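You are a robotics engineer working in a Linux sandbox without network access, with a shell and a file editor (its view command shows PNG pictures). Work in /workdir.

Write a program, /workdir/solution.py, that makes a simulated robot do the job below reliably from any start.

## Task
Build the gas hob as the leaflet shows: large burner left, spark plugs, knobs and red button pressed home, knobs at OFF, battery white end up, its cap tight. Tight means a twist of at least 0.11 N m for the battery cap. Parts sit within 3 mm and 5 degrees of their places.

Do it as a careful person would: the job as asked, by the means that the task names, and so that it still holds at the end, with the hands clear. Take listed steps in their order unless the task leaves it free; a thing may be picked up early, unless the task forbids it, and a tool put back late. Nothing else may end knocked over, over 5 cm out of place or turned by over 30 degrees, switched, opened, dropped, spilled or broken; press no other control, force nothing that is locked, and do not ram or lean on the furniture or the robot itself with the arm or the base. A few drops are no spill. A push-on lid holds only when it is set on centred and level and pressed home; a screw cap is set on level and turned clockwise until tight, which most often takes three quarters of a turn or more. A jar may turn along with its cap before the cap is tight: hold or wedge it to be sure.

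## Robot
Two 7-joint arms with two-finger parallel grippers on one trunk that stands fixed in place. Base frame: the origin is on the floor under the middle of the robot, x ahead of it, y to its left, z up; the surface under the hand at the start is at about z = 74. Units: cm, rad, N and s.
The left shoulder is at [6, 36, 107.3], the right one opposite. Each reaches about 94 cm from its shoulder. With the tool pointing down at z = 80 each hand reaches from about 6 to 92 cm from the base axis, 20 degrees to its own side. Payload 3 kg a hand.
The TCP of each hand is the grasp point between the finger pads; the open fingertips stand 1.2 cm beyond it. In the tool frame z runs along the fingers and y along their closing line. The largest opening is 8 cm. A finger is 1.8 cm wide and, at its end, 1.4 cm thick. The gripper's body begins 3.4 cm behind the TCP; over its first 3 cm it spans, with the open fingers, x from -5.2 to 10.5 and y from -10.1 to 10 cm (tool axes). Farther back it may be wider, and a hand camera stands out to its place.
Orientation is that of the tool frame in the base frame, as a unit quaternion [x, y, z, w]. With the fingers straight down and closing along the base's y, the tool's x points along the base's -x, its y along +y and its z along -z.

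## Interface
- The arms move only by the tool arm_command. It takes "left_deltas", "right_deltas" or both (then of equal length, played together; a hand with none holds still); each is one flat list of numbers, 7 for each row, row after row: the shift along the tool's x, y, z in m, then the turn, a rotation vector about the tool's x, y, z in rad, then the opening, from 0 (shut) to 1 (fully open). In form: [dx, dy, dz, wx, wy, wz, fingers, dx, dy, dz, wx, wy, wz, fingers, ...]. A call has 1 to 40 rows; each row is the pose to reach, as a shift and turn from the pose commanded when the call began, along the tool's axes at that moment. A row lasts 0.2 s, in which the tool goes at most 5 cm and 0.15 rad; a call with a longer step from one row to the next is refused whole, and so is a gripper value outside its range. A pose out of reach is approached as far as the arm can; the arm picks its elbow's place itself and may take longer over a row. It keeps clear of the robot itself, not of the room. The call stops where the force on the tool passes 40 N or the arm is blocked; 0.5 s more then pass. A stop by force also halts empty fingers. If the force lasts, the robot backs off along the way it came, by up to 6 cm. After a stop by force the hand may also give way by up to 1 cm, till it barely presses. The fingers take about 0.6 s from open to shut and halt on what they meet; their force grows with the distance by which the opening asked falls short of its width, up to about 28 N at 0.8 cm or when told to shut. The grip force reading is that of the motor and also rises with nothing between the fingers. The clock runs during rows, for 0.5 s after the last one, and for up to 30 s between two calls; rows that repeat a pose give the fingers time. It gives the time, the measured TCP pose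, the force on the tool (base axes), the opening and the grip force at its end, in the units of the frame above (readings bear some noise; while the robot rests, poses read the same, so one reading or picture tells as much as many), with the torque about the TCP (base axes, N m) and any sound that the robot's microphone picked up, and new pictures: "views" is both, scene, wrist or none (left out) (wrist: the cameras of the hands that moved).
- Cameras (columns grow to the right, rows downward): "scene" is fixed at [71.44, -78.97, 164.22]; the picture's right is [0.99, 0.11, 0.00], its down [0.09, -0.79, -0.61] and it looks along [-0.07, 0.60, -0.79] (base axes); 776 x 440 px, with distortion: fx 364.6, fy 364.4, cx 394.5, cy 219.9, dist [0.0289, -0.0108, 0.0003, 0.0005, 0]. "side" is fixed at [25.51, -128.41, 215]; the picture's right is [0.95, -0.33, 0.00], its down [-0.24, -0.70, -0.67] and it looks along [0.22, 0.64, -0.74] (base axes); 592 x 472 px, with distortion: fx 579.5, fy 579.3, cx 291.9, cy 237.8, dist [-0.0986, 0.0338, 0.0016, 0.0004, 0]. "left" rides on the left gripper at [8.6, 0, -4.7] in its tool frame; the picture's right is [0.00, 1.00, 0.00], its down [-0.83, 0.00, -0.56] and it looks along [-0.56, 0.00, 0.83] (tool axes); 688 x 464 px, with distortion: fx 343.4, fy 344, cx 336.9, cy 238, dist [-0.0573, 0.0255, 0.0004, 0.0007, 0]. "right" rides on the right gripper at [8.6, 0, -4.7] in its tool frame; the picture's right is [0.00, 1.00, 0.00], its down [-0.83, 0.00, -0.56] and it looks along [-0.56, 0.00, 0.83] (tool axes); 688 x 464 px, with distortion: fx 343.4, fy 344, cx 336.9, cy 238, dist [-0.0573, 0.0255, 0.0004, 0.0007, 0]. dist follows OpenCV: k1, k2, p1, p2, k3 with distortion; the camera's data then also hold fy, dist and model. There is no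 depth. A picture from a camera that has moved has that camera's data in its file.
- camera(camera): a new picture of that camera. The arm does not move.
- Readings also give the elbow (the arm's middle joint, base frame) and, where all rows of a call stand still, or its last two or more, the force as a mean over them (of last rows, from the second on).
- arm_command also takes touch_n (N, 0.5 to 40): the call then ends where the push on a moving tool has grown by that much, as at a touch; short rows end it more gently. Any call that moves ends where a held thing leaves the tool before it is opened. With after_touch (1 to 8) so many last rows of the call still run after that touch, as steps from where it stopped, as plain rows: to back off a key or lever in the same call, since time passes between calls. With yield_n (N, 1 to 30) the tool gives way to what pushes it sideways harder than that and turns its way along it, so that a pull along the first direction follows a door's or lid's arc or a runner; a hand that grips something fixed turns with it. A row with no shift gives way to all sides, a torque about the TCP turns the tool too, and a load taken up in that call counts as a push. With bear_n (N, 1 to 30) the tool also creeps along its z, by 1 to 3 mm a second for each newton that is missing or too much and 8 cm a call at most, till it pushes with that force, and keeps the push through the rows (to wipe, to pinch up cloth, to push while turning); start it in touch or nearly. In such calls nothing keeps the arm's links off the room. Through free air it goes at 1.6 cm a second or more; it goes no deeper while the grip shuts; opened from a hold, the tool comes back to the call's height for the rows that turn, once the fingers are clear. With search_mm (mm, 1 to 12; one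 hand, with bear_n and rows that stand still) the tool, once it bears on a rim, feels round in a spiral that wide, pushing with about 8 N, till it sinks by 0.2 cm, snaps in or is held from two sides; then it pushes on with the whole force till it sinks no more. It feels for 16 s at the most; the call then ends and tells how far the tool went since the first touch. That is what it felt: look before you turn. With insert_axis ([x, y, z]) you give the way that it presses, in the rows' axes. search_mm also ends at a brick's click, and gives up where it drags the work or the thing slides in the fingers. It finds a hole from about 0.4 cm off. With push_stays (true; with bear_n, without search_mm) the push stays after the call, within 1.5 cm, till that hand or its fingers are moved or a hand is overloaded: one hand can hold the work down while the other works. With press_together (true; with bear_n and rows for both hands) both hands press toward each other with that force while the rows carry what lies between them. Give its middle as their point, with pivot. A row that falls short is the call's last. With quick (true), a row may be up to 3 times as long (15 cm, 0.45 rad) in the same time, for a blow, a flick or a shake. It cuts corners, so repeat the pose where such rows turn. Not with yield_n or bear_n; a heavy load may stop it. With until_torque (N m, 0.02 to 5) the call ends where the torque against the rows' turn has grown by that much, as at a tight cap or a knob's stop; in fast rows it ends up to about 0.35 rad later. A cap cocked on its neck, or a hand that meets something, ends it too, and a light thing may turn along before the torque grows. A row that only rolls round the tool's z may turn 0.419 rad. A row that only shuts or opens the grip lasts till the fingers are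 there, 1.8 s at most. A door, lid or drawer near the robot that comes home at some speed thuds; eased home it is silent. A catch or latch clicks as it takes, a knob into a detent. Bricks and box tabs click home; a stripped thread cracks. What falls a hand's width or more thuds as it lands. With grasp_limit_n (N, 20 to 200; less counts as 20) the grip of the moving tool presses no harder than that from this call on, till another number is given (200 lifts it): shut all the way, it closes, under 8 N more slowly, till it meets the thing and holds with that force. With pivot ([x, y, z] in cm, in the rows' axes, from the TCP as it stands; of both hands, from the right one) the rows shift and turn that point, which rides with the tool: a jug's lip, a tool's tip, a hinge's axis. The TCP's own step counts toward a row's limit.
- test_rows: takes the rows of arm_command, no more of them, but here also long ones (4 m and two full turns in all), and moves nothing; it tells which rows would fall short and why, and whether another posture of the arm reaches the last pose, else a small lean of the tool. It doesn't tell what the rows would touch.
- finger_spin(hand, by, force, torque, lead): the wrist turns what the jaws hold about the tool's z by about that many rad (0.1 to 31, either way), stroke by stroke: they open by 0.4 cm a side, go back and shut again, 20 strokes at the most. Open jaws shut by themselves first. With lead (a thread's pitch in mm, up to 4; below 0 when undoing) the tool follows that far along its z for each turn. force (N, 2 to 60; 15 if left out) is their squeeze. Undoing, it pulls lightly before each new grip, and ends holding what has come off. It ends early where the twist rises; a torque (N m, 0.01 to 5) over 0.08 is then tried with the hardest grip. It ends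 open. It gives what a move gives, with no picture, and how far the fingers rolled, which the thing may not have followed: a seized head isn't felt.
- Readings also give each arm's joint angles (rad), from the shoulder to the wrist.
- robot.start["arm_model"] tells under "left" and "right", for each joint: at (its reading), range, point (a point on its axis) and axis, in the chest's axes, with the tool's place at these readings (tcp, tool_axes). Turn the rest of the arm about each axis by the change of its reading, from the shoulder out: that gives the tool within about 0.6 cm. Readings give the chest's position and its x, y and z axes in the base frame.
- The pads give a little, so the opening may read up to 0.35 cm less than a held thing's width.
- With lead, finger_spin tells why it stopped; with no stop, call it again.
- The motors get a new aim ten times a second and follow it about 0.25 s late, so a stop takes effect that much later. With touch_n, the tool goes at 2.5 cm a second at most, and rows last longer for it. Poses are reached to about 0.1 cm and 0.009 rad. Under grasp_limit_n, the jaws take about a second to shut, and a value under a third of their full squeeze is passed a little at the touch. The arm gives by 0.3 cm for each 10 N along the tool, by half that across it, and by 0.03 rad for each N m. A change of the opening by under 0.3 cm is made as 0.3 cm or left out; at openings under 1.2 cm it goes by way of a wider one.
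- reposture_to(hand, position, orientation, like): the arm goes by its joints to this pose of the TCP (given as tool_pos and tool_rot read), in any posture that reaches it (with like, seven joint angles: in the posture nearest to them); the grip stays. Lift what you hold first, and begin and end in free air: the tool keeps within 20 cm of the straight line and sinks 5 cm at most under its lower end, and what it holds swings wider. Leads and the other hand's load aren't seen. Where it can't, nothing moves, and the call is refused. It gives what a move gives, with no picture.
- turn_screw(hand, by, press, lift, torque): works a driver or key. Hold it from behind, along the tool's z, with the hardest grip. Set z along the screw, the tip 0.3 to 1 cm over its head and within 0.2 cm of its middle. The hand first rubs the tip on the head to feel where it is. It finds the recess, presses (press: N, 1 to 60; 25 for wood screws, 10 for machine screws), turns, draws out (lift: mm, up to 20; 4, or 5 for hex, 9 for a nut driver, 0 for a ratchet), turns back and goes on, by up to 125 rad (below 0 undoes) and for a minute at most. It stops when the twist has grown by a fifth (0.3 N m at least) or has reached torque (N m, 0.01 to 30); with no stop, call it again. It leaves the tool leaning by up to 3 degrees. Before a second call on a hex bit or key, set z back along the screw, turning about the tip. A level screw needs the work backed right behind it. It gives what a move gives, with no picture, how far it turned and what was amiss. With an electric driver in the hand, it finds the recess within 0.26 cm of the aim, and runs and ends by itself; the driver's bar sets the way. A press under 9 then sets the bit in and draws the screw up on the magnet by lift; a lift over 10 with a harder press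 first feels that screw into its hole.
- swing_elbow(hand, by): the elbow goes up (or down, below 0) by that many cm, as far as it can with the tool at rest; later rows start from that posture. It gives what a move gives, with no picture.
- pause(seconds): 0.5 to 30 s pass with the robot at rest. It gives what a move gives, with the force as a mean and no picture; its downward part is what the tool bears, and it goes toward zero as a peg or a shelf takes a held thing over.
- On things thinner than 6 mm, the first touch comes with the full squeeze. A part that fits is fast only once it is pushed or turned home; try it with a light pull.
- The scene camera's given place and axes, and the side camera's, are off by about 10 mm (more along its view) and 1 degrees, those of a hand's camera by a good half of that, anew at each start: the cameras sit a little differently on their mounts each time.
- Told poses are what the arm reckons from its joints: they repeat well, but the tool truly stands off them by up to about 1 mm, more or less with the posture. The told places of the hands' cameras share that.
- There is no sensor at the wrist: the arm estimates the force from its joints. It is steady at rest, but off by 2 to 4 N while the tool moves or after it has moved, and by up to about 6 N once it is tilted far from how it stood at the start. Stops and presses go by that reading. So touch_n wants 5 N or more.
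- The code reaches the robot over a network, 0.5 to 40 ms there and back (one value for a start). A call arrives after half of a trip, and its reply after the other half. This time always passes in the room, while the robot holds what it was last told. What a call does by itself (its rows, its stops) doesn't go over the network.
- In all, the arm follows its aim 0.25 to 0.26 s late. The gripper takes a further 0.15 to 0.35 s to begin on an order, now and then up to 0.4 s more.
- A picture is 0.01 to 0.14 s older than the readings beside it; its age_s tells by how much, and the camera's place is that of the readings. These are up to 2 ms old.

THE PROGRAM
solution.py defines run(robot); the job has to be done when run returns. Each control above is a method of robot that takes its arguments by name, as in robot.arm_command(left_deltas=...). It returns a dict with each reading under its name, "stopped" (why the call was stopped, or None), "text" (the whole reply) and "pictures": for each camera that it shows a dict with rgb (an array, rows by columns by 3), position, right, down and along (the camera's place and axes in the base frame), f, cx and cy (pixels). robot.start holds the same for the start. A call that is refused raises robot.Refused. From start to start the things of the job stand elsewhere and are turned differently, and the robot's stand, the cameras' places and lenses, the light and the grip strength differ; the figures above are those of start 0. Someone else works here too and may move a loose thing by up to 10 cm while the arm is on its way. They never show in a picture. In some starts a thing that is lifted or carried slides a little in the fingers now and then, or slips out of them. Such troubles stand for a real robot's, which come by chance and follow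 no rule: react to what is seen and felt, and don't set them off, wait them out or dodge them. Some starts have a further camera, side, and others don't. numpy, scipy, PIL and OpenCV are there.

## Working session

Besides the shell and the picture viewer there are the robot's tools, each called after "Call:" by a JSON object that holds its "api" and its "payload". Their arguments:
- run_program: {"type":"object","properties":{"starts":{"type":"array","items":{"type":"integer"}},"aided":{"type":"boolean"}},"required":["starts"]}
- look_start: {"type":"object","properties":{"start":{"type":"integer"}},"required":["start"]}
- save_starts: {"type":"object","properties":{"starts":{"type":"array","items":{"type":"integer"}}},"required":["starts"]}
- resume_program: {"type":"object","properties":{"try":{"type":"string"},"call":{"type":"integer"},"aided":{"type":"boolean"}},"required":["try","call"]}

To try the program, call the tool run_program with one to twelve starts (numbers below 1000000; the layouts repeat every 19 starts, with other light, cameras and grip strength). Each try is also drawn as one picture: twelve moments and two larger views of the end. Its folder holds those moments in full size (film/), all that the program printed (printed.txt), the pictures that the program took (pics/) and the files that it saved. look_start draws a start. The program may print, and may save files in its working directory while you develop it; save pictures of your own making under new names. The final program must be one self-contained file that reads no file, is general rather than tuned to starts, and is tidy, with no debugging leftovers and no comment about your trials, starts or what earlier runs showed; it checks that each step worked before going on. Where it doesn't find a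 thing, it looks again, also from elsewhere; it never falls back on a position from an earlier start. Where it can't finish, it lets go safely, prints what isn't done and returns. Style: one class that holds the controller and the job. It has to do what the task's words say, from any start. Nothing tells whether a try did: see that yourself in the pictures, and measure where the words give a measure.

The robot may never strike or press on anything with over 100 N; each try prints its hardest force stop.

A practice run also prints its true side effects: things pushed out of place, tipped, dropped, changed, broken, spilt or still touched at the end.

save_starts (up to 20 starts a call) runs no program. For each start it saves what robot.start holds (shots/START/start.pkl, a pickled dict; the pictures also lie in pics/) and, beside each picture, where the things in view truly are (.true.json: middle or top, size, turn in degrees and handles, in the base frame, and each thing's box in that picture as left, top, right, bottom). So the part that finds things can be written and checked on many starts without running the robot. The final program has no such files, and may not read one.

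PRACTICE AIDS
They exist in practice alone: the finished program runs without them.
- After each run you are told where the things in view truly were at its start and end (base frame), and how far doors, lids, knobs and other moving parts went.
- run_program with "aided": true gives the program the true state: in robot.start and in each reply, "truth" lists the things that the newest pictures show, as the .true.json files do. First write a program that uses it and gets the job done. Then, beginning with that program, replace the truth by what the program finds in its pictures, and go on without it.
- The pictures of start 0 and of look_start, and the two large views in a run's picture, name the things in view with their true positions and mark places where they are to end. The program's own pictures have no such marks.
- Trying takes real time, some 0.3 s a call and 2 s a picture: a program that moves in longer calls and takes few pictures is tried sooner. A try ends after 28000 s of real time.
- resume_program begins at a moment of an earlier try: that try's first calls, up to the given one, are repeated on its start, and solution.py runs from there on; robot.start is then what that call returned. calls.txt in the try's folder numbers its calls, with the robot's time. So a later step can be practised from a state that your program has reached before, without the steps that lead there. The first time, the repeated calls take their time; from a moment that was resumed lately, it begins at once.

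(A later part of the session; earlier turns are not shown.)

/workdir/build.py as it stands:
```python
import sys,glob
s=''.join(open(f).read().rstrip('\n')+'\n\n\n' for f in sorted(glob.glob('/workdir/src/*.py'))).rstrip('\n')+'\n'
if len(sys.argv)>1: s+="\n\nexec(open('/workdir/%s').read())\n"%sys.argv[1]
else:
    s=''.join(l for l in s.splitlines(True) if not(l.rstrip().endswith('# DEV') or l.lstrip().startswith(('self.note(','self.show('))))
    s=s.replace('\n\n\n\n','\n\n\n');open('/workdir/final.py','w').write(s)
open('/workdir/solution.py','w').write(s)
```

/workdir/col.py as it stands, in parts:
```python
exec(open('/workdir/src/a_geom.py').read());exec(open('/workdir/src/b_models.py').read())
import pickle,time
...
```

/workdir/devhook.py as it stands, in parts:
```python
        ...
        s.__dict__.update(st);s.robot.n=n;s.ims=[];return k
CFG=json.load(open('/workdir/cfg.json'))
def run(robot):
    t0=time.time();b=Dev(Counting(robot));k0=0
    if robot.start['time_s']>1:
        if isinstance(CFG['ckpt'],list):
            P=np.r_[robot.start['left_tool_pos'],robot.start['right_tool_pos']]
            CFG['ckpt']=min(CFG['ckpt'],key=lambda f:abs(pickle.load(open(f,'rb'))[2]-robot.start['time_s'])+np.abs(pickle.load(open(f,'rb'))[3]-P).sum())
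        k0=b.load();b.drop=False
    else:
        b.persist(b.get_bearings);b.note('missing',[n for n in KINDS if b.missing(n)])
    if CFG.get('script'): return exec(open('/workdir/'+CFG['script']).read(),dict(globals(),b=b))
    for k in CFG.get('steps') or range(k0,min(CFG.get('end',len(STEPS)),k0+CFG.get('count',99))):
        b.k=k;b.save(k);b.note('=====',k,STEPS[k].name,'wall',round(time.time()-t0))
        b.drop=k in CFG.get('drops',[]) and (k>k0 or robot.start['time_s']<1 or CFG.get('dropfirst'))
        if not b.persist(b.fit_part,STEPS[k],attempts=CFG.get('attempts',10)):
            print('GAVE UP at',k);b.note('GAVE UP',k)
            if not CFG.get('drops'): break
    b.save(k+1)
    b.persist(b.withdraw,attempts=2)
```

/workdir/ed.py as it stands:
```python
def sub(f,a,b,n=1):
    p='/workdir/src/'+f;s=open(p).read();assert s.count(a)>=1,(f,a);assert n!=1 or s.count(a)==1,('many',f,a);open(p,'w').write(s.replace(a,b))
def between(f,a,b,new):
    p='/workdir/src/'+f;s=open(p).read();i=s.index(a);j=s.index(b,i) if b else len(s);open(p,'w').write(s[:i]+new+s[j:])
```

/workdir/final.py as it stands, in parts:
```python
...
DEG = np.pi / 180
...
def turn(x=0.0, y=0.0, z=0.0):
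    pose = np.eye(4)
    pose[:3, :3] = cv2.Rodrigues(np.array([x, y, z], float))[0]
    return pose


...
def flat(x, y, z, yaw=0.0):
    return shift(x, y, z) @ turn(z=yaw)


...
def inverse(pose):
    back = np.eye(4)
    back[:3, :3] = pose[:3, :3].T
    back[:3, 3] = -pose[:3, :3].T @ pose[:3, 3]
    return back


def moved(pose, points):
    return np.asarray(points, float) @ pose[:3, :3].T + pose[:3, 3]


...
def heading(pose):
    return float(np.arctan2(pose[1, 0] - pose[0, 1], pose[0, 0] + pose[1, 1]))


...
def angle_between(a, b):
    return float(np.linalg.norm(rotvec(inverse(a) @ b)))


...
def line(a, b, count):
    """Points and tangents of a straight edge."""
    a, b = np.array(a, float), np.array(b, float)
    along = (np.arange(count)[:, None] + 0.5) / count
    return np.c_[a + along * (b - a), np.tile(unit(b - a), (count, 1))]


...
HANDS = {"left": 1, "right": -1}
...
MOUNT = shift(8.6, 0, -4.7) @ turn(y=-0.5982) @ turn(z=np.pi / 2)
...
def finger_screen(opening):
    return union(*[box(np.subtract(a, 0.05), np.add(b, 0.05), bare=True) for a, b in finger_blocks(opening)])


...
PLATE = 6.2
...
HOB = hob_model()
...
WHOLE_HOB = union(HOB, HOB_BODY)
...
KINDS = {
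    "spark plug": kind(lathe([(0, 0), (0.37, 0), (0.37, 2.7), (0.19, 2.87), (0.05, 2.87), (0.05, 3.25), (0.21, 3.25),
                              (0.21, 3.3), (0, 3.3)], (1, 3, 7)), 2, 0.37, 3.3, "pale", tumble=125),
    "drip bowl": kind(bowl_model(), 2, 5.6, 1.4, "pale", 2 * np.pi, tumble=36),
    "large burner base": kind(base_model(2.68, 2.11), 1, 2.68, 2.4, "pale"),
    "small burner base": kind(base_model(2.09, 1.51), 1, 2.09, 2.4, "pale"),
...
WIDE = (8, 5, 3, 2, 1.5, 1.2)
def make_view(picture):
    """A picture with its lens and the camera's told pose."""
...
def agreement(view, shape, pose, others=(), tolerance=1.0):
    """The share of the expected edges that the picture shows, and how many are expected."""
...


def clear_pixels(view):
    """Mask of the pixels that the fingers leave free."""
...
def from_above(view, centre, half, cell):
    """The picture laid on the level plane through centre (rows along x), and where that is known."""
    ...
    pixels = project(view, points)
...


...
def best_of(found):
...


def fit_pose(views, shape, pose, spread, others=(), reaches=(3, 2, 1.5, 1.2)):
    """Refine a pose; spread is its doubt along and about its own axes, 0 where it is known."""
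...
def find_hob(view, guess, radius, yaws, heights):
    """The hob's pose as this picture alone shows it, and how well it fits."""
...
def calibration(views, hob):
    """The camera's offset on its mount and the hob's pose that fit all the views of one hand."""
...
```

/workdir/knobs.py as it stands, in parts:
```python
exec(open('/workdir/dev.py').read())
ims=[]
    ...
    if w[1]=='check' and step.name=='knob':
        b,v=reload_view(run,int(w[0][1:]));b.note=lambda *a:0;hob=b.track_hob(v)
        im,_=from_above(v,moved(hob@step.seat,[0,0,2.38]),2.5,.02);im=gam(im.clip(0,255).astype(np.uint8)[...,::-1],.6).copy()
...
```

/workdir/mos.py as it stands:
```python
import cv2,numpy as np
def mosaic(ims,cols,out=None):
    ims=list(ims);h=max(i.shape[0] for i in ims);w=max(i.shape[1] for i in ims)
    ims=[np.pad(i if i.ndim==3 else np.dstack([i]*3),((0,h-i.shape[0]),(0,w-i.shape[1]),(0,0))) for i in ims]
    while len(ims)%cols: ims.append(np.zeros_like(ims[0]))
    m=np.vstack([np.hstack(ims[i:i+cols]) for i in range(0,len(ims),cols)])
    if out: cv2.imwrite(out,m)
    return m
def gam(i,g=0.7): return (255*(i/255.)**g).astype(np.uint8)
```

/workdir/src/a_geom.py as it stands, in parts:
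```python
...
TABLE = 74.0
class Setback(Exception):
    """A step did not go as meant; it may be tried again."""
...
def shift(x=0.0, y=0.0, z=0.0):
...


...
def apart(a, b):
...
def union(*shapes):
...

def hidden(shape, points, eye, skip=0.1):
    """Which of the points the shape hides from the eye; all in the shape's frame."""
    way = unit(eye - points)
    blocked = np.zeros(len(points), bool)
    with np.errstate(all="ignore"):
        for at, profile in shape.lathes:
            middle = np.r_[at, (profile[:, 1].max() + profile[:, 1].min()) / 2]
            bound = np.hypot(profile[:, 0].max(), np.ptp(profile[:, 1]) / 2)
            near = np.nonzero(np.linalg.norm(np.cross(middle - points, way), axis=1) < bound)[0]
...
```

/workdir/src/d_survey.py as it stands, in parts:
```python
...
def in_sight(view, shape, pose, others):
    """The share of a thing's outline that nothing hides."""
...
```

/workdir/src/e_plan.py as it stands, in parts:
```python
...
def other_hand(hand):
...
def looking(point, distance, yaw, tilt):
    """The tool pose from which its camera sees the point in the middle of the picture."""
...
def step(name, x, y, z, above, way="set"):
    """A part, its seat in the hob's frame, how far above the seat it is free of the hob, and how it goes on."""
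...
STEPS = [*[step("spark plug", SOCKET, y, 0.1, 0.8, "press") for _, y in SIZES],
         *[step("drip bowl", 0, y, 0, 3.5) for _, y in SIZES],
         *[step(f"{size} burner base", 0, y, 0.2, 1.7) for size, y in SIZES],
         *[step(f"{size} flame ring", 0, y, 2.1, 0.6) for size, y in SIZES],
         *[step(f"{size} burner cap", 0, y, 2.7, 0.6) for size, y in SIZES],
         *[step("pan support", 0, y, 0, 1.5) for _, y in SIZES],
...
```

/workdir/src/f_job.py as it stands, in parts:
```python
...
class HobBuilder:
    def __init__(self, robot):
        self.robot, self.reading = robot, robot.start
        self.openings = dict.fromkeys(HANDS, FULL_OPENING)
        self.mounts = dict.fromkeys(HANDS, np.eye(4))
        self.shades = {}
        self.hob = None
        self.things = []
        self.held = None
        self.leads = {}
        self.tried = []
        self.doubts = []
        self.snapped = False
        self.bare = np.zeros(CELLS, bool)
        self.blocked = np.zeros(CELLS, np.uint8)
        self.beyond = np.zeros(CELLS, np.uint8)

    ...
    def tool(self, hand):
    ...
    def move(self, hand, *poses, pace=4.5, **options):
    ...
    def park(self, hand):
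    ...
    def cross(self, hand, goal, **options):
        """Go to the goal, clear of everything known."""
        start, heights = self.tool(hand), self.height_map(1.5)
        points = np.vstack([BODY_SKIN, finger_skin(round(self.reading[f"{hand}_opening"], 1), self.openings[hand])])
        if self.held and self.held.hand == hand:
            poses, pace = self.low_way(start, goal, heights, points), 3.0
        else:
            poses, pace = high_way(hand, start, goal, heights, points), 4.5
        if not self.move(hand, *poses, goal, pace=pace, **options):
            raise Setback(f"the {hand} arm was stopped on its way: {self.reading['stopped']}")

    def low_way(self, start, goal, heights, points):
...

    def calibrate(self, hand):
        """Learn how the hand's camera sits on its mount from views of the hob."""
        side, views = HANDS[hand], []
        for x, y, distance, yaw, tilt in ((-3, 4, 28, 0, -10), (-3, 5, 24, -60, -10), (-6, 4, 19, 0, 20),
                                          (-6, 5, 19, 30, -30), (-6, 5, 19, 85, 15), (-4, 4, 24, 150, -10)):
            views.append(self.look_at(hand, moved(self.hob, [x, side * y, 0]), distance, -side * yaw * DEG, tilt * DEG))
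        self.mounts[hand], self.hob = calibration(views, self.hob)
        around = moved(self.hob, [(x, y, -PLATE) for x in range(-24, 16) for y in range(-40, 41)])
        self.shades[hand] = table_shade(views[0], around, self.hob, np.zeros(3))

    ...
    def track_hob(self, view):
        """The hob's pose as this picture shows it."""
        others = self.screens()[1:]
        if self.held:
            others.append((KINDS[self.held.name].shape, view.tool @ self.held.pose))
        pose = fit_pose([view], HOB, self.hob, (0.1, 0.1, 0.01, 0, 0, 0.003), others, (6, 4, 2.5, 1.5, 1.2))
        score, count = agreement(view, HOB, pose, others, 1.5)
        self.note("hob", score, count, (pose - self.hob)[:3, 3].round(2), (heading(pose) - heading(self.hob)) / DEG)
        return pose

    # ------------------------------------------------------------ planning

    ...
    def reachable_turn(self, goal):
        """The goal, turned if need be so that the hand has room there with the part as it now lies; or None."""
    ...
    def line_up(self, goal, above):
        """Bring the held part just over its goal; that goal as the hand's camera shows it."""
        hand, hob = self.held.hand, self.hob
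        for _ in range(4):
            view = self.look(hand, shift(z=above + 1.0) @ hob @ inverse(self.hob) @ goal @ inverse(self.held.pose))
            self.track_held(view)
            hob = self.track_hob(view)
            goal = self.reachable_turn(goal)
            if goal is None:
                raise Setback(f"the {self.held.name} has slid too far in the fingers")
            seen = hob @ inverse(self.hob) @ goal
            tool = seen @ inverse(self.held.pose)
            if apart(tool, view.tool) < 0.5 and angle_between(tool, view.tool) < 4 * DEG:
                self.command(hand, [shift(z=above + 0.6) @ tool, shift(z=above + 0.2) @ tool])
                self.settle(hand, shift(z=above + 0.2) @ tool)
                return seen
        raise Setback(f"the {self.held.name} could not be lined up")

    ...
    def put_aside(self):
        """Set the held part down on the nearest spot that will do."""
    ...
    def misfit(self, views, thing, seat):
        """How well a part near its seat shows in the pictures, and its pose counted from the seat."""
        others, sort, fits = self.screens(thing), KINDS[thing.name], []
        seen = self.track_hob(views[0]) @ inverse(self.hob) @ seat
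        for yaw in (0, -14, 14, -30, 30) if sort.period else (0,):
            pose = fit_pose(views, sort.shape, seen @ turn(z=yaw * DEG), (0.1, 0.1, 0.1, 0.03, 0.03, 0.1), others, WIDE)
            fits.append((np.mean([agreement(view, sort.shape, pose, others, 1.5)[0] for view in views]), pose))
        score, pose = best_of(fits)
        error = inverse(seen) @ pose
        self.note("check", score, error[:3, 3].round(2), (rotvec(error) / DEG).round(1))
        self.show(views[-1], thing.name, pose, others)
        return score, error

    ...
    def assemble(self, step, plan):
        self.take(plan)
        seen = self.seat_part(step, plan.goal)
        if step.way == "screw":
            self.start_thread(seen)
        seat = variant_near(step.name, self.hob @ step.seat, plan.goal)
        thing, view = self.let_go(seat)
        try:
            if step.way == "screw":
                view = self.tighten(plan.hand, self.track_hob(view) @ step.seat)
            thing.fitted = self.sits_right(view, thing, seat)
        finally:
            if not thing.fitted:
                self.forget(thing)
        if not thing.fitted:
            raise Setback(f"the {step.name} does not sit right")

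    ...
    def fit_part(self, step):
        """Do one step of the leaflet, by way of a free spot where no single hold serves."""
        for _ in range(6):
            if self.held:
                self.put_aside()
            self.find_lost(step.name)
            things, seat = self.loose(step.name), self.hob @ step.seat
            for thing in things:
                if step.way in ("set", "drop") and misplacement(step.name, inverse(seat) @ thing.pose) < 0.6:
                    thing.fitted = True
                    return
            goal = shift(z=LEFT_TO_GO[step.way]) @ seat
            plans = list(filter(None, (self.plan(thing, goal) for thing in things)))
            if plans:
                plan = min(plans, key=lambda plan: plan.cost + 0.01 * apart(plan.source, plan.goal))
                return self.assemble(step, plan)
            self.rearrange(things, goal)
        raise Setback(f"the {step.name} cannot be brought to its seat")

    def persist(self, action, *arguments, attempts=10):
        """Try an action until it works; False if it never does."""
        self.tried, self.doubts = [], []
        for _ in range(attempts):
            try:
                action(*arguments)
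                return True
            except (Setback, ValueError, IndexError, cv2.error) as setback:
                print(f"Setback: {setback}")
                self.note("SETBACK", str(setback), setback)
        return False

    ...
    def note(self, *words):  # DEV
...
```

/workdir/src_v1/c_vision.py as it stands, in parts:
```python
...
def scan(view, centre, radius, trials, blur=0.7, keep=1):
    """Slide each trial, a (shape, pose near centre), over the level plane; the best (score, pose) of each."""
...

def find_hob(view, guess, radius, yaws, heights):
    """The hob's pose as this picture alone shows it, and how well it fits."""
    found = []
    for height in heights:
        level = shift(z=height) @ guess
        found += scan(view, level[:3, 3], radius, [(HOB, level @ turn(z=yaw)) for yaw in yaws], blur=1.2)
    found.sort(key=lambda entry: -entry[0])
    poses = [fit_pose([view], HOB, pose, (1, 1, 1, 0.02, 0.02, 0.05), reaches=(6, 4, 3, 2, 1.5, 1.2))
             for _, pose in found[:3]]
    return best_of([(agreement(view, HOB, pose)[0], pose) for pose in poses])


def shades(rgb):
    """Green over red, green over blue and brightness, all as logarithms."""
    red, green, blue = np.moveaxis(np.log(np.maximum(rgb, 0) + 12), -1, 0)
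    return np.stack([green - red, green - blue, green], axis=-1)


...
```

View /workdir/runs/031_start35/film.png

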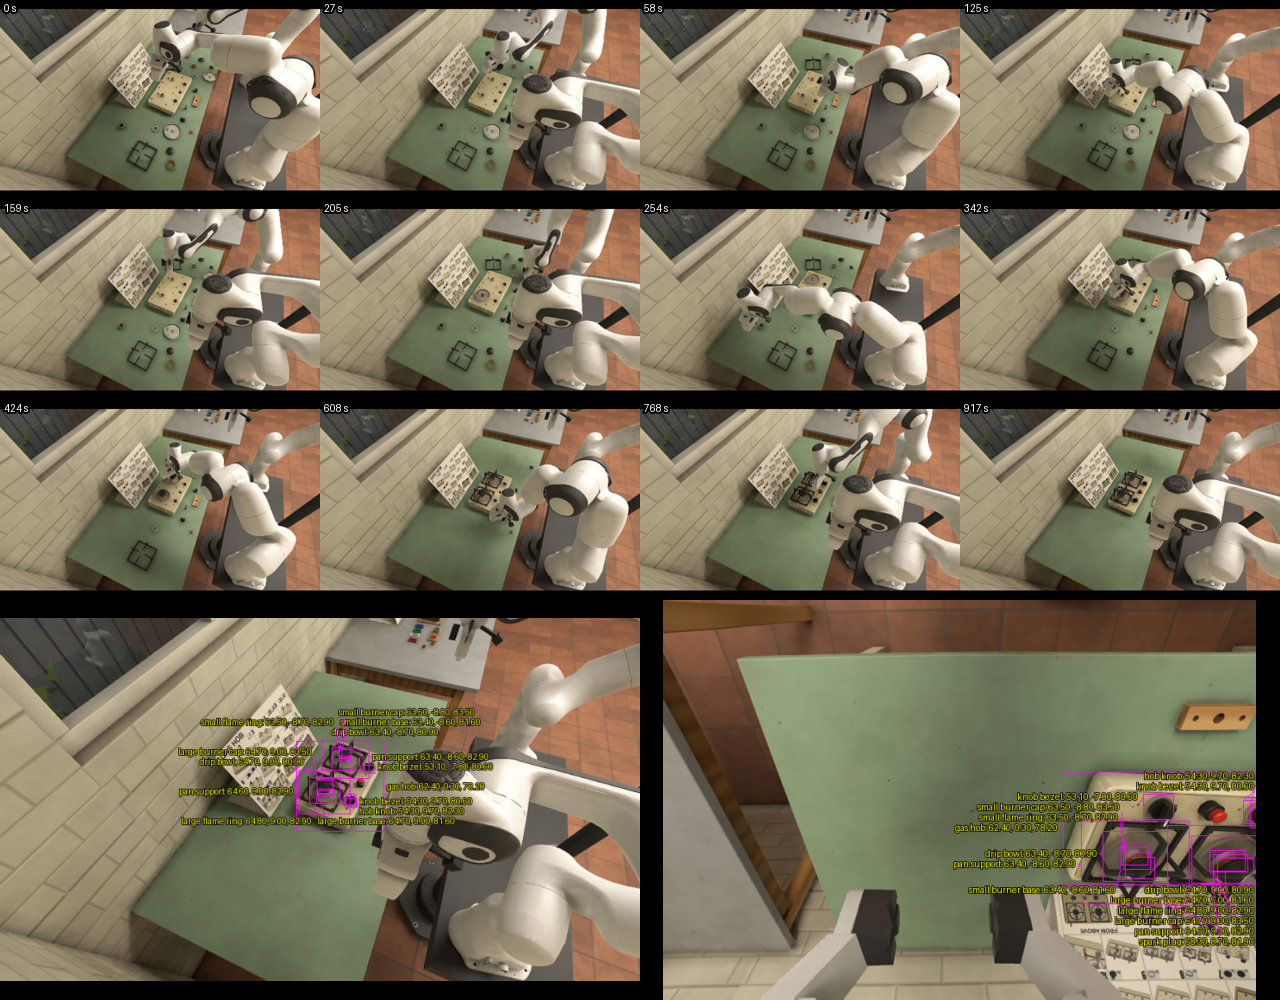

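```bash
cd /workdir && cat dev.py && ls runs/031_start32/pics | grep png | tr '\n' ' ' && cat runs/031_start32/pics/366_left.json
```

```text
import pickle,glob,json,sys,os
for _f in sorted(glob.glob('/workdir/src/*.py')): exec(open(_f).read())
from mos import mosaic,gam
exec(open('/workdir/devold.py').read())
def reload_view(run,n):
    p,r,st=pickle.load(open(glob.glob('/workdir/runs/%s*/view_%03d.pkl'%(run,n))[0],'rb'))
    b=HobBuilder(Record(start=r));p['rgb']=cv2.imdecode(p['rgb'],1)
    for f in('bare','beyond'): st[f]=np.unpackbits(st[f]).reshape(CELLS).astype(bool if f=='bare' else np.uint8)
    b.__dict__.update(st);b.note=print
    h=min(HANDS,key=lambda h:np.linalg.norm(np.array(r[h+'_tool_pos'])-p['position']));r['pictures']={h:p}
    v=b.view(h);v.raw=p['rgb'];return b,v
000_left.png 000_right.png 000_scene.png 000_side.png 002_right.png 004_right.png 005_right.png 007_right.png 008_right.png 010_right.png 011_right.png 013_right.png 015_right.png 016_right.png 019_left.png 021_left.png 022_left.png 024_left.png 025_left.png 027_left.png 028_left.png 030_left.png 031_left.png 035_right.png 042_right.png 052_right.png 053_right.png 059_right.png 069_right.png 070_right.png 076_right.png 084_right.png 086_right.png 092_right.png 098_right.png 099_right.png 109_right.png 113_right.png 115_left.png 122_left.png 127_left.png 128_left.png 135_left.png 139_left.png 142_right.png 147_right.png 152_right.png 153_right.png 161_right.png 165_right.png 167_left.png 175_left.png 181_left.png 184_left.png 190_left.png 196_left.png 199_right.png 204_right.png 209_right.png 210_right.png 215_right.png 221_right.png 224_left.png 230_left.png 235_left.png 236_left.png 242_left.png 253_left.png 256_right.png 262_right.png 271_right.png 272_right.png 278_right.png 282_right.png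 283_right.png 290_right.png 296_right.png 352_right.png 354_left.png 359_left.png 366_left.png {"position": [56.83, -3.4, 95.92], "right": [0.7121, 0.702, 0.0026], "down": [0.5811, -0.5915, 0.5591], "along": [0.3941, -0.3966, -0.8292], "f": 343.4, "cx": 336.9, "cy": 238.0, "fy": 344.0, "dist": [-0.0573, 0.0255, 0.0004, 0.0007, 0], "model": "radial", "age_s": 0.021}
```

```bash
cd /workdir && cat > ver.py <<'E'
exec(open('/workdir/dev.py').read())
def load(f):
    p=json.load(open(f[:-4]+'.json'));p['rgb']=cv2.imread(f)[...,::-1];v=make_view(p);v.hand=f[:-4].split('_')[-1];v.n=int(os.path.basename(f).split('_')[0])
    v.tool=v.told@inverse(MOUNT);v.screens=[(finger_screen(k),v.tool) for k in (6,8)];v.clear=clear_pixels(v);return v
ims=[]
for run in sys.argv[1:]:
  for d in sorted(glob.glob('runs/%s*'%run)):
    fs=sorted([f for f in glob.glob(d+'/pics/*.png') if not os.path.basename(f).startswith('000') and f[:-4].split('_')[-1] in HANDS],key=lambda f:int(os.path.basename(f).split('_')[0]))
    V=[load(f) for f in fs[:22]];hob=find_hob(V[0],flat(68,0,80.2),24,np.arange(-24,25,2)*DEG,(-2,0,2))[1];hob=flat(*hob[:2,3],80.2,heading(hob));M={}
    for h in('right','left'): M[h],hob=calibration([v for v in V if v.hand==h][h=='right':][:6],hob)
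    parts=[(KINDS[s.name].shape,hob@s.seat) for s in STEPS];L=[]
    for f in fs[-14:]:
        v=load(f);v.pose=v.told@M[v.hand];v.screens=[(finger_screen(k),v.tool) for k in (2,4)];v.clear=clear_pixels(v);L.append(v)
    out=[]
    for k in(14,15,17,18):
        s=STEPS[k];oth=[(WHOLE_HOB,hob)]+parts[:k]+parts[k+1:];best=[]
        for v in L[::-1][:1 if k>15 else 14]:
            if in_sight(v,KINDS[s.name].shape,hob@s.seat,oth)<(.6 if k<16 else .1): continue
            H=fit_pose([v],HOB,hob,(.2,.2,.02,0,0,.005),parts,(6,4,2.5,1.5,1.2))
            sc,p=best_of([(agreement(v,KINDS[s.name].shape,p,oth,1.5)[0],p) for p in[fit_pose([v],KINDS[s.name].shape,H@s.seat@turn(z=y*DEG),(.03,.03,.2,.01,.01,.1*(k<16)),oth,WIDE) for y in((0,-14,14,-28,28) if k<16 else(0,))]])
            best.append((sc,v,H,inverse(H@s.seat)@p))
            if sc>.75: break
        if not best: out.append('%s unseen'%s.name);continue
        sc,v,H,e=best_of(best);out.append('%s(#%d %.2f) dz%+.2f'%(s.name,v.n,sc,e[2,3])+(' yaw%+.1f'%(heading(e)/DEG) if k<16 else ''))
        if k==17: continue
        im,_=from_above(v,moved(H@s.seat,[0,0,2.38 if k<16 else 0]),2.5,.03);im=gam(im.clip(0,255).astype(np.uint8)[...,::-1],.6).copy();c=im.shape[0]//2
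        q=H[:2,0]*80
        if k<16: cv2.line(im,(int(c-q[1]),int(c-q[0])),(int(c+q[1]),int(c+q[0])),(0,0,255),1)
        cv2.putText(im,d.split('start')[-1]+' #%d'%v.n,(2,14),0,.5,(255,255,0));ims.append(im)
    print(d[5:],' | '.join(out),flush=True)
mosaic(ims,min(6,len(ims)),'v/a.png')
E
time python3 ver.py 031
```

```text
031_start32 knob(#366 0.83) dz-0.05 yaw+0.7 | knob(#366 0.80) dz-0.01 yaw-1.4 | battery cap(#366 0.86) dz-0.04 | red button(#366 0.96) dz-0.04
031_start33 knob(#397 0.85) dz-0.05 yaw+0.6 | knob(#397 0.82) dz-0.02 yaw-2.7 | battery cap(#397 0.95) dz+0.01 | red button(#397 0.96) dz-0.02
031_start34 knob(#425 0.89) dz+0.00 yaw+1.1 | knob(#425 0.90) dz-0.02 yaw-2.2 | battery cap(#425 0.96) dz+0.01 | red button(#425 0.97) dz+0.01
031_start35 knob(#418 0.85) dz-0.12 yaw+1.8 | knob(#418 0.91) dz-0.03 yaw-0.1 | battery cap(#418 0.95) dz-0.13 | red button(#418 0.94) dz-0.10
real	1m43.178s
user	1m47.836s
sys	0m1.585s
```

View /workdir/v/a.png

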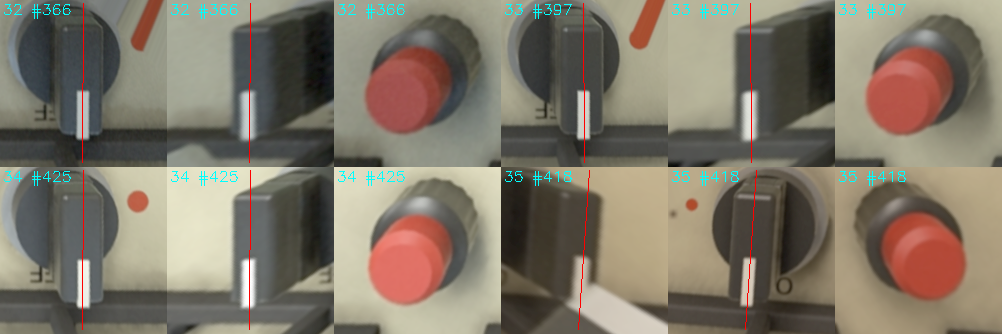

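```bash
cd /workdir && cat runs/02[5-9]*/log.txt runs/030*/log.txt | grep -E "^#[0-9]+ hob" | awk '{print $3,$4}' | sort -n | awk '{a[NR]=$0}END{for(i=1;i<=12;i++)print a[i]; print "median",a[int(NR/2)],NR}'; cat runs/02[5-9]*/log.txt runs/030*/log.txt | grep -E "^#[0-9]+ check" | awk '{print $3}' | sort -n | head -20 | tr '\n' ' '; grep -h "SETBACK" runs/02[2-7]*/log.txt | cut -d' ' -f3- | sort | uniq -c | sort -rn
```

```text
0.41 249
0.42 172
0.44 96
0.49 319
0.51 229
0.53 219
0.6 295
0.6 311
0.63 273
0.64 152
0.65 232
0.68 110
median 0.8 301 201
0.18 0.22 0.3 0.35 0.39 0.39 0.46 0.47 0.5 0.58 0.77 0.78 0.83 0.83 0.84 0.84 0.85 0.85 0.86 0.86      14 the battery was not found
      8 the small flame ring cannot be reached
      8 the small burner base is not where it was
      6 the knob is not where it was
      6 the bezel is not where it was
      2 the left arm was stopped on its way: stopped in row 16 (left hand): the arm was blocked; the commanded pose is now the measured one
      2 the battery does not sit right
      1 the small flame ring slipped out of the fingers
      1 the small burner cap slipped out of the fingers
      1 the pan support slipped out of the fingers
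      1 the large flame ring was missed
      1 the large burner base slipped out of the fingers
      1 the hand met something at the pan support
      1 a move was refused: row 1 steps farther than a row can; nothing moved
      1 a move was refused: 32 is not a number from 1 to 30
```

```bash
cd /workdir && grep -E "^#[0-9]+ hob 0\.[0-5]" runs/02[5-9]*/log.txt runs/030*/log.txt; grep -B3 -A3 "left arm was stopped" runs/02[2-7]*/log.txt | cut -c1-220 | head -30; grep -B4 "row 1 steps" runs/02[2-7]*/log.txt | cut -c1-200
```

```text
runs/028_start29/log.txt:#165 hob 0.42 172 [-0.02 -0.04  0.  ] 0.04
runs/028_start29/log.txt:#387 hob 0.41 249 [-0.01 -0.    0.  ] 0.16
runs/028_start29/log.txt:#469 hob 0.49 319 [0.04 0.   0.  ] -0.13
runs/028_start29/log.txt:#925 hob 0.51 229 [-0.11 -0.03 -0.  ] -0.0
runs/028_start30/log.txt:#652 hob 0.44 96 [-0.03  0.   -0.  ] 0.01
runs/029_start29/log.txt:#280 hob 0.53 219 [-0.02 -0.09 -0.  ] 0.14
runs/022_start23/log.txt-#231 close look 0.1 [0.01 0.03 0.  ] 0.26
runs/022_start23/log.txt-#231 SETBACK the knob is not where it was
runs/022_start23/log.txt-   #232 arm_command {} the left forearm leant on something, up to 11 N | stopped in row 16 (left hand): the arm was blocked; the commanded pose is now the measured one
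runs/022_start23/log.txt:#232 SETBACK the left arm was stopped on its way: stopped in row 16 (left hand): the arm was blocked; the commanded pose is now the measured one
runs/022_start23/log.txt-   #233 arm_command {'views': 'wrist'} the left forearm leant on something, up to 5 N
runs/022_start23/log.txt-#233 stock block 0.88
runs/022_start23/log.txt-#233 stock battery cap 0.89
--
runs/022_start23/log.txt-#235 close look 0.09 [-0.05 -0.06  0.  ] 0.33
runs/022_start23/log.txt-#235 SETBACK the knob is not where it was
runs/022_start23/log.txt-   #236 arm_command {} the left forearm leant on something, up to 26 N | stopped in row 16 (left hand): the arm was blocked; the commanded pose is now the measured one
runs/022_start23/log.txt:#236 SETBACK the left arm was stopped on its way: stopped in row 16 (left hand): the arm was blocked; the commanded pose is now the measured one
runs/022_start23/log.txt-#237 stock block 0.86
runs/022_start23/log.txt-#237 stock battery cap 0.81
runs/022_start23/log.txt-#237 stock knob 0.77
runs/024_start24/log.txt-#322 check 0.92 [-0.05 -0.02  0.02] [ 0.4 -0.3 -0. ]
runs/024_start24/log.txt-#322 ===== 18 red button wall 835
runs/024_start24/log.txt-#322 plan red button right 0.94 [36. 36. 75. 60. -0.  0.] [50. -9. 83. 29. -0.  0.]
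runs/024_start24/log.txt-#323 close look 0.99 [0.05 0.04 0.  ] 0.0
runs/024_start24/log.txt:#325 SETBACK a move was refused: row 1 steps farther than a row can; nothing moved
```

```bash
cd /workdir && python3 - <<'E'
from ed import *
sub('a_geom.py','''def hidden(shape, points, eye, skip=0.1):''','''def placed(shape, pose):
    """The shape as it stands at an upright pose."""
    return Record(lathes=[(moved(pose, [*at, 0])[:2], profile + [0, pose[2, 3]]) for at, profile in shape.lathes],
                  boxes=[(into @ inverse(pose), corner) for into, corner in shape.boxes],
                  marks=np.c_[moved(pose, shape.marks[:, :3]), shape.marks[:, 3:] @ pose[:3, :3].T])


def hidden(shape, points, eye, skip=0.1):''')
between('c_vision.py','def find_hob(','def shades(','''def find_hob(view, guess, radius, yaws, heights, shape=HOB):
    """How well the hob fits, and its pose as this picture alone shows it."""
    found = []
    for height in heights:
        level = shift(z=height) @ guess
        found += scan(view, level[:3, 3], radius, [(shape, level @ turn(z=yaw)) for yaw in yaws], blur=1.2)
    found.sort(key=lambda entry: -entry[0])
    poses = [fit_pose([view], shape, pose, (1, 1, 1, 0.02, 0.02, 0.05), reaches=(6, 4, 3, 2, 1.5, 1.2))
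             for _, pose in found[:3]]
    return best_of([(agreement(view, shape, pose)[0], pose) for pose in poses])


''')
sub('f_job.py','''    def calibrate(self, hand):''','''    def follow_hob(self):
        """Look at the hob from above; if it has been shifted, so has what is fitted to it."""
        hand = self.held.hand if self.held else min(HANDS, key=lambda hand: apart(self.tool(hand), self.hob))
        above = looking(self.hob[:3, 3], 30, 0, -10 * DEG)
        self.move(hand, shift(z=max(above[2, 3] - 4 - self.tool(hand)[2, 3], 0)) @ self.tool(hand), pace=3)
        self.park(other_hand(hand))
        self.move(hand, above, pace=3, views="wrist")
        view, fitted = self.view(hand), [thing for thing in self.things if thing.fitted]
        shape = union(HOB, *[placed(KINDS[thing.name].shape, inverse(self.hob) @ thing.pose) for thing in fitted])
        score, pose = find_hob(view, self.hob, 12, np.arange(-30, 31, 2) * DEG, (0,), shape)
        self.note("follow", score, agreement(view, shape, self.hob, tolerance=2)[0], (pose - self.hob)[:3, 3].round(2))
        if score > 0.5 and (apart(pose, self.hob) > 0.15 or abs(heading(pose) - heading(self.hob)) > 0.6 * DEG):
            pose = flat(*pose[:2, 3], TABLE + PLATE, heading(pose))
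            for thing in fitted:
                thing.pose = pose @ inverse(self.hob) @ thing.pose
            self.hob = pose
        self.hob_in_doubt = False

    def calibrate(self, hand):''')
sub('f_job.py','''        self.hob = None
''','''        self.hob = None
        self.hob_in_doubt = False
''')
sub('f_job.py','''(heading(pose) - heading(self.hob)) / DEG)
        return pose
''','''(heading(pose) - heading(self.hob)) / DEG)
        self.hob_in_doubt |= score < 0.38
        return pose
''')
sub('f_job.py','''            hob = self.track_hob(view)
            goal = self.reachable_turn(goal)
''','''            hob = self.track_hob(view)
            if self.hob_in_doubt:
                before = self.hob
                self.follow_hob()
                if self.hob is not before:
                    raise Setback("the hob has been shifted")
            goal = self.reachable_turn(goal)
''')
sub('f_job.py','''        if not self.move(hand, *poses, goal, pace=pace, **options):
''','''        if not self.move(hand, *poses, goal, pace=pace, **options):
            self.hob_in_doubt = True
''')
sub('f_job.py','''        for _ in range(6):
            if self.held:
                self.put_aside()
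            self.find_lost''','''        for _ in range(6):
            if self.hob_in_doubt:
                self.follow_hob()
            if self.held:
                self.put_aside()
            self.find_lost''')
E
grep -n "find_hob" src/*.py
```

```text
src/c_vision.py:210:def find_hob(view, guess, radius, yaws, heights, shape=HOB):
src/c_vision.py:252:        fits = [(view, *find_hob(view, hob @ flat(*x[6:]), radius, np.multiply(yaws, DEG), heights)) for view in views]
src/f_job.py:219:            score, pose = find_hob(self.view(hand), guess, 24, np.arange(-24, 25, 2) * DEG, (-2, 0, 2))
src/f_job.py:234:        score, pose = find_hob(view, self.hob, 12, np.arange(-30, 31, 2) * DEG, (0,), shape)
```

```bash
cd /workdir && python3 - <<'E'
from ed import *
between('f_job.py','    def follow_hob(self):','    def calibrate(self, hand):','''    def follow_hob(self):
        """Look at the hob from above; True if it has been shifted, and with it all that is fitted."""
        hand = self.held.hand if self.held else min(HANDS, key=lambda hand: apart(self.tool(hand), self.hob))
        above = looking(self.hob[:3, 3], 30, 0, -10 * DEG)
        self.move(hand, shift(z=max(above[2, 3] - 4 - self.tool(hand)[2, 3], 0)) @ self.tool(hand), pace=3)
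        self.park(other_hand(hand))
        self.move(hand, above, pace=3, views="wrist")
        view, fitted = self.view(hand), [thing for thing in self.things if thing.fitted]
        shape = union(HOB, *[placed(KINDS[thing.name].shape, inverse(self.hob) @ thing.pose) for thing in fitted])
        score, pose = find_hob(view, self.hob, 12, np.arange(-30, 31, 2) * DEG, (0,), shape)
        self.note("follow", score, (pose - self.hob)[:3, 3].round(2), (heading(pose) - heading(self.hob)) / DEG)
        pose, self.upset = flat(*pose[:2, 3], TABLE + PLATE, heading(pose)), False
        if score < 0.45 or apart(pose, self.hob) < 0.2 and angle_between(pose, self.hob) < 0.8 * DEG:
            return False
        for thing in fitted:
            thing.pose = pose @ inverse(self.hob) @ thing.pose
        self.hob = pose
        return True

''')
sub('f_job.py','''        self.hob_in_doubt = False
''','''        self.upset = False
''')
sub('f_job.py','''        self.hob_in_doubt |= score < 0.38
        return pose
''','''        return score, pose
''')
sub('f_job.py','''        """The hob's pose as this picture shows it."""''','''        """How well the hob shows in this picture, and its pose there."""''')
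sub('f_job.py','''            hob = self.track_hob(view)
            if self.hob_in_doubt:
                before = self.hob
                self.follow_hob()
                if self.hob is not before:
                    raise Setback("the hob has been shifted")
''','''            score, hob = self.track_hob(view)
            if score < 0.38 and attempt == 0:
                if self.follow_hob():
                    raise Setback("the hob has been shifted")
                continue
''')
sub('f_job.py','''        hand, hob = self.held.hand, self.hob
        for _ in range(4):''','''        hand, hob = self.held.hand, self.hob
        for attempt in range(5):''')
sub('f_job.py','''            self.hob_in_doubt = True
''','')
sub('f_job.py','''            if self.hob_in_doubt:
                self.follow_hob()
            if self.held:
                self.put_aside()
''','''            if self.held:
                self.put_aside()
            if self.upset:
                self.follow_hob()
''')
sub('f_job.py','seen = self.track_hob(views[0]) @','seen = self.track_hob(views[0])[1] @')
sub('f_job.py','self.track_hob(view) @ step.seat','self.track_hob(view)[1] @ step.seat')
sub('f_job.py','''                print(f"Setback: {setback}")
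''','''                print(f"Setback: {setback}")
                self.upset = True
''')
sub('f_job.py','''        score, count = agreement(view, HOB, pose, others, 1.5)
        self.note("hob", score, count, ''','''        score = agreement(view, HOB, pose, others, 1.5)[0]
        self.note("hob", score, ''')
E
sed -i 's/hob=b.track_hob(v)$/hob=b.track_hob(v)[1]/' knobs.py
python3 build.py && python3 lint.py && python3 build.py devhook.py; ls runs/029_start29/ckpt* runs/030_start30/ckpt* | tr '\n' ' '; tail -3 runs/029_start29/log.txt runs/030_start30/log.txt | cut -c1-150
```

```text
unused globals {'run', '_'}
Setback dups set() undefined set() unused set()
HobBuilder dups set() undefined set() unused {'__init__', 'build'}
long []
runs/029_start29/ckpt_022.pkl runs/029_start29/ckpt_031.pkl runs/029_start29/ckpt_049.pkl runs/029_start29/ckpt_057.pkl runs/029_start29/ckpt_068.pkl runs/029_start29/ckpt_115.pkl runs/029_start29/ckpt_170.pkl runs/029_start29/ckpt_180.pkl runs/029_start29/ckpt_199.pkl runs/029_start29/ckpt_210.pkl runs/029_start29/ckpt_227.pkl runs/029_start29/ckpt_234.pkl runs/029_start29/ckpt_252.pkl runs/029_start29/ckpt_263.pkl runs/029_start29/ckpt_289.pkl runs/030_start30/ckpt_021.pkl runs/030_start30/ckpt_028.pkl runs/030_start30/ckpt_060.pkl runs/030_start30/ckpt_067.pkl runs/030_start30/ckpt_109.pkl runs/030_start30/ckpt_131.pkl runs/030_start30/ckpt_140.pkl runs/030_start30/ckpt_157.pkl runs/030_start30/ckpt_163.pkl runs/030_start30/ckpt_174.pkl runs/030_start30/ckpt_188.pkl runs/030_start30/ckpt_194.pkl runs/030_start30/ckpt_208.pkl runs/030_start30/ckpt_215.pkl runs/030_start30/ckpt_238.pkl tail: option used in invalid context -- 3
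```

```bash
cd /workdir && tail -n2 runs/029_start29/calls.txt; tail -n2 runs/030_start30/calls.txt; python3 - <<'E'
s=open('devhook.py').read()
s=s.replace("""        b.drop=k in""","""        if str(k) in CFG.get('shift',{}):
            dx,dy,w=CFG['shift'][str(k)];new=flat(b.hob[0,3]+dx,b.hob[1,3]+dy,b.hob[2,3],heading(b.hob)+w*DEG)
            for t in b.things:
                if t.fitted: t.pose=new@inverse(b.hob)@t.pose
            b.hob=new;b.note('SHIFTED')
        b.drop=k in""")
open('devhook.py','w').write(s)
import json
json.dump({"ckpt":["/workdir/runs/029_start29/ckpt_289.pkl","/workdir/runs/030_start30/ckpt_238.pkl"],"drops":[6,7,8,9,10,11,12,13,14,15,16,17,18],"dropfirst":1,"attempts":6},open('cfg.json','w'))
E
```

```text
290 1126.4 s arm_command
291 1127.6 s swing_elbow
238 1355.2 s arm_command
239 1359.3 s arm_command
```

Call:
{"api": "resume_program", "payload": {"try": "029_start29", "call": 289, "aided": true}}

```text
start 29: the program crashed; ended at 1119 s after 0 calls; force stops 0; side effects: none; picture: runs/032_start29/film.png
truly, at the start (base frame, cm): gas hob middle [70.0, -10.0, 78.2], turned -87.0 degrees; drip bowl middle [53.5, 17.5, 74.7], turned 158.0 degrees; large burner base middle [62.1, -52.1, 75.2], turned -135.0 degrees; large flame ring middle [61.5, 32.1, 74.5], turned -98.0 degrees; large burner cap middle [67.3, -63.5, 74.6], turned 69.0 degrees; pan support middle [77.4, 17.6, 76.7], turned -92.0 degrees; knob bezel middle [51.3, 6.0, 74.4], turned -107.0 degrees; drip bowl middle [59.4, -38.8, 74.7], turned 169.0 degrees; small burner base middle [77.7, 35.0, 75.2], turned -169.0 degrees; small flame ring middle [48.6, -39.4, 74.5], turned 20.0 degrees; small burner cap middle [59.7, 45.6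, 74.6], turned -60.0 degrees; pan support middle [80.3, -42.7, 76.7], turned -12.0 degrees; knob bezel middle [48.5, -24.7, 74.4], turned -124.0 degrees; igniter battery middle [46.0, -13.7, 76.5], turned 55.0 degrees; spark plug middle [52.0, -7.6, 76.1], turned -86.0 degrees; hob knob middle [50.6, -0.9, 75.2], turned -126.0 degrees
truly, at the end (base frame, cm): gas hob middle [70.0, -10.0, 78.2], turned -87.0 degrees; drip bowl middle [71.1, -1.1, 80.9], turned -85.0 degrees; large burner base middle [62.1, -52.1, 75.2], turned -135.0 degrees; large flame ring middle [61.5, 32.1, 74.5], turned -98.0 degrees; large burner cap middle [67.3, -63.5, 74.6], turned 69.0 degrees; pan support middle [77.4, 17.6, 76.7], turned -92.0 degrees; knob bezel middle [51.3, 5.9, 74.4], turned -106.0 degrees; drip bowl middle [72.0, -18.8, 80.9], turned -87.0 degrees; small burner base middle [77.7, 35.0, 75.2], turned -169.0 degrees; small flame ring middle [48.6, -39.4, 74.5], turned 20.0 degrees; small burner cap middle [59.7, 45.6, 74.6], turned -60.0 degrees; pan support middle [80.3, -42.7, 76.7], turned -12.0 degrees; knob bezel middle [48.5, -24.7, 74.4], turned -124.0 degrees; igniter battery middle [46.0, -13.7, 76.5], turned 55.0 degrees; spark plug middle [75.8, -18.5, 81.9], turned 4.0 degrees; hob knob middle [50.6, -0.9, 75.2], turned -126.0 degrees
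Traceback (most recent call last):
  File "<string>", line 78, in run
  File "<string>", line 68, in load
AssertionError: wrong ckpt
```

Call:
{"api": "resume_program", "payload": {"try": "030_start30", "call": 238, "aided": true}}

```text
start 30: the program ran to its end; ended at 4584 s after 620 calls; force stops 1, the hardest at 40 N; side effects: none; picture: runs/033_start30/film.png
truly, at the start (base frame, cm): gas hob middle [71.1, -0.6, 78.2], turned -89.0 degrees; drip bowl middle [59.9, 30.4, 74.7], turned 13.0 degrees; large burner base middle [82.7, -50.0, 75.2], turned 73.0 degrees; large flame ring middle [72.4, 44.4, 74.5], turned -88.0 degrees; large burner cap middle [72.5, -51.0, 74.6], turned 34.0 degrees; pan support middle [77.8, 27.8, 76.7], turned -76.0 degrees; knob bezel middle [53.9, 11.5, 74.4], turned -78.0 degrees; drip bowl middle [62.5, -29.0, 74.7], turned 35.0 degrees; small burner base middle [50.3, 42.1, 75.2], turned -132.0 degrees; small flame ring middle [63.0, -47.7, 74.5], turned -32.0 degrees; small burner cap middle [61.6, 57.5, 74.6], turned 19.0 degrees; pan support middle [84.1, -32.9, 76.7], turned -32.0 degrees; knob bezel middle [54.0, -17.2, 74.4], turned -89.0 degrees; igniter battery middle [55.5, 2.9, 76.5], turned -15.0 degrees; spark plug middle [50.2, 4.9, 76.1], turned -91.0 degrees; hob knob middle [46.5, 9.8, 75.2], turned 175.0 degrees
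truly, at the end (base frame, cm): gas hob middle [71.1, -0.6, 78.2], turned -89.0 degrees; drip bowl middle [72.6, 8.2, 80.9], turned -89.0 degrees; large burner base middle [72.6, 8.2, 81.6], turned 105.0 degrees; large flame ring middle [72.6, 8.1, 82.9], turned -38.0 degrees; large burner cap middle [72.6, 8.2, 83.5], turned 84.0 degrees; pan support middle [72.6, 8.2, 82.9], turned -89.0 degrees; knob bezel middle [62.2, 8.1, 80.6], turned -62.0 degrees; drip bowl middle [72.7, -9.4, 80.9], turned -90.0 degrees; small burner base middle [72.8, -9.4, 81.6], turned 174.0 degrees; small flame ring middle [72.8, -9.4, 82.9], turned -2.0 degrees; small burner cap middle [72.8, -9.5, 83.5], turned -35.0 degrees; pan support middle [72.7, -9.3, 82.9], turned 1.0 degrees; knob bezel middle [62.3, -9.4, 80.6], turned -126.0 degrees; igniter battery middle [50.5, 3.8, 76.2], turned -28.0 degrees; spark plug middle [76.4, -9.3, 81.9], turned -116.0 degrees; hob knob middle [57.1, 6.1, 75.2], turned 2.0 degrees
Setback: test drop
Setback: test drop
Setback: test drop
Setback: test drop
Setback: test drop
Setback: test drop
Setback: test drop
Setback: test drop
Setback: test drop
Setback: the knob cannot be reached
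Setback: the knob cannot be reached
Setback: the knob cannot be reached
Setback: the knob cannot be reached
Setback: the knob cannot be reached
Setback: the knob cannot be reached
GAVE UP at 15
Setback: test drop
Setback: the battery was missed
Setback: the battery was not found
Setback: the battery was not found
Setback: the battery was not found
Setback: the battery was not found
GAVE UP at 16
Setback: test drop
Setback: test drop
```

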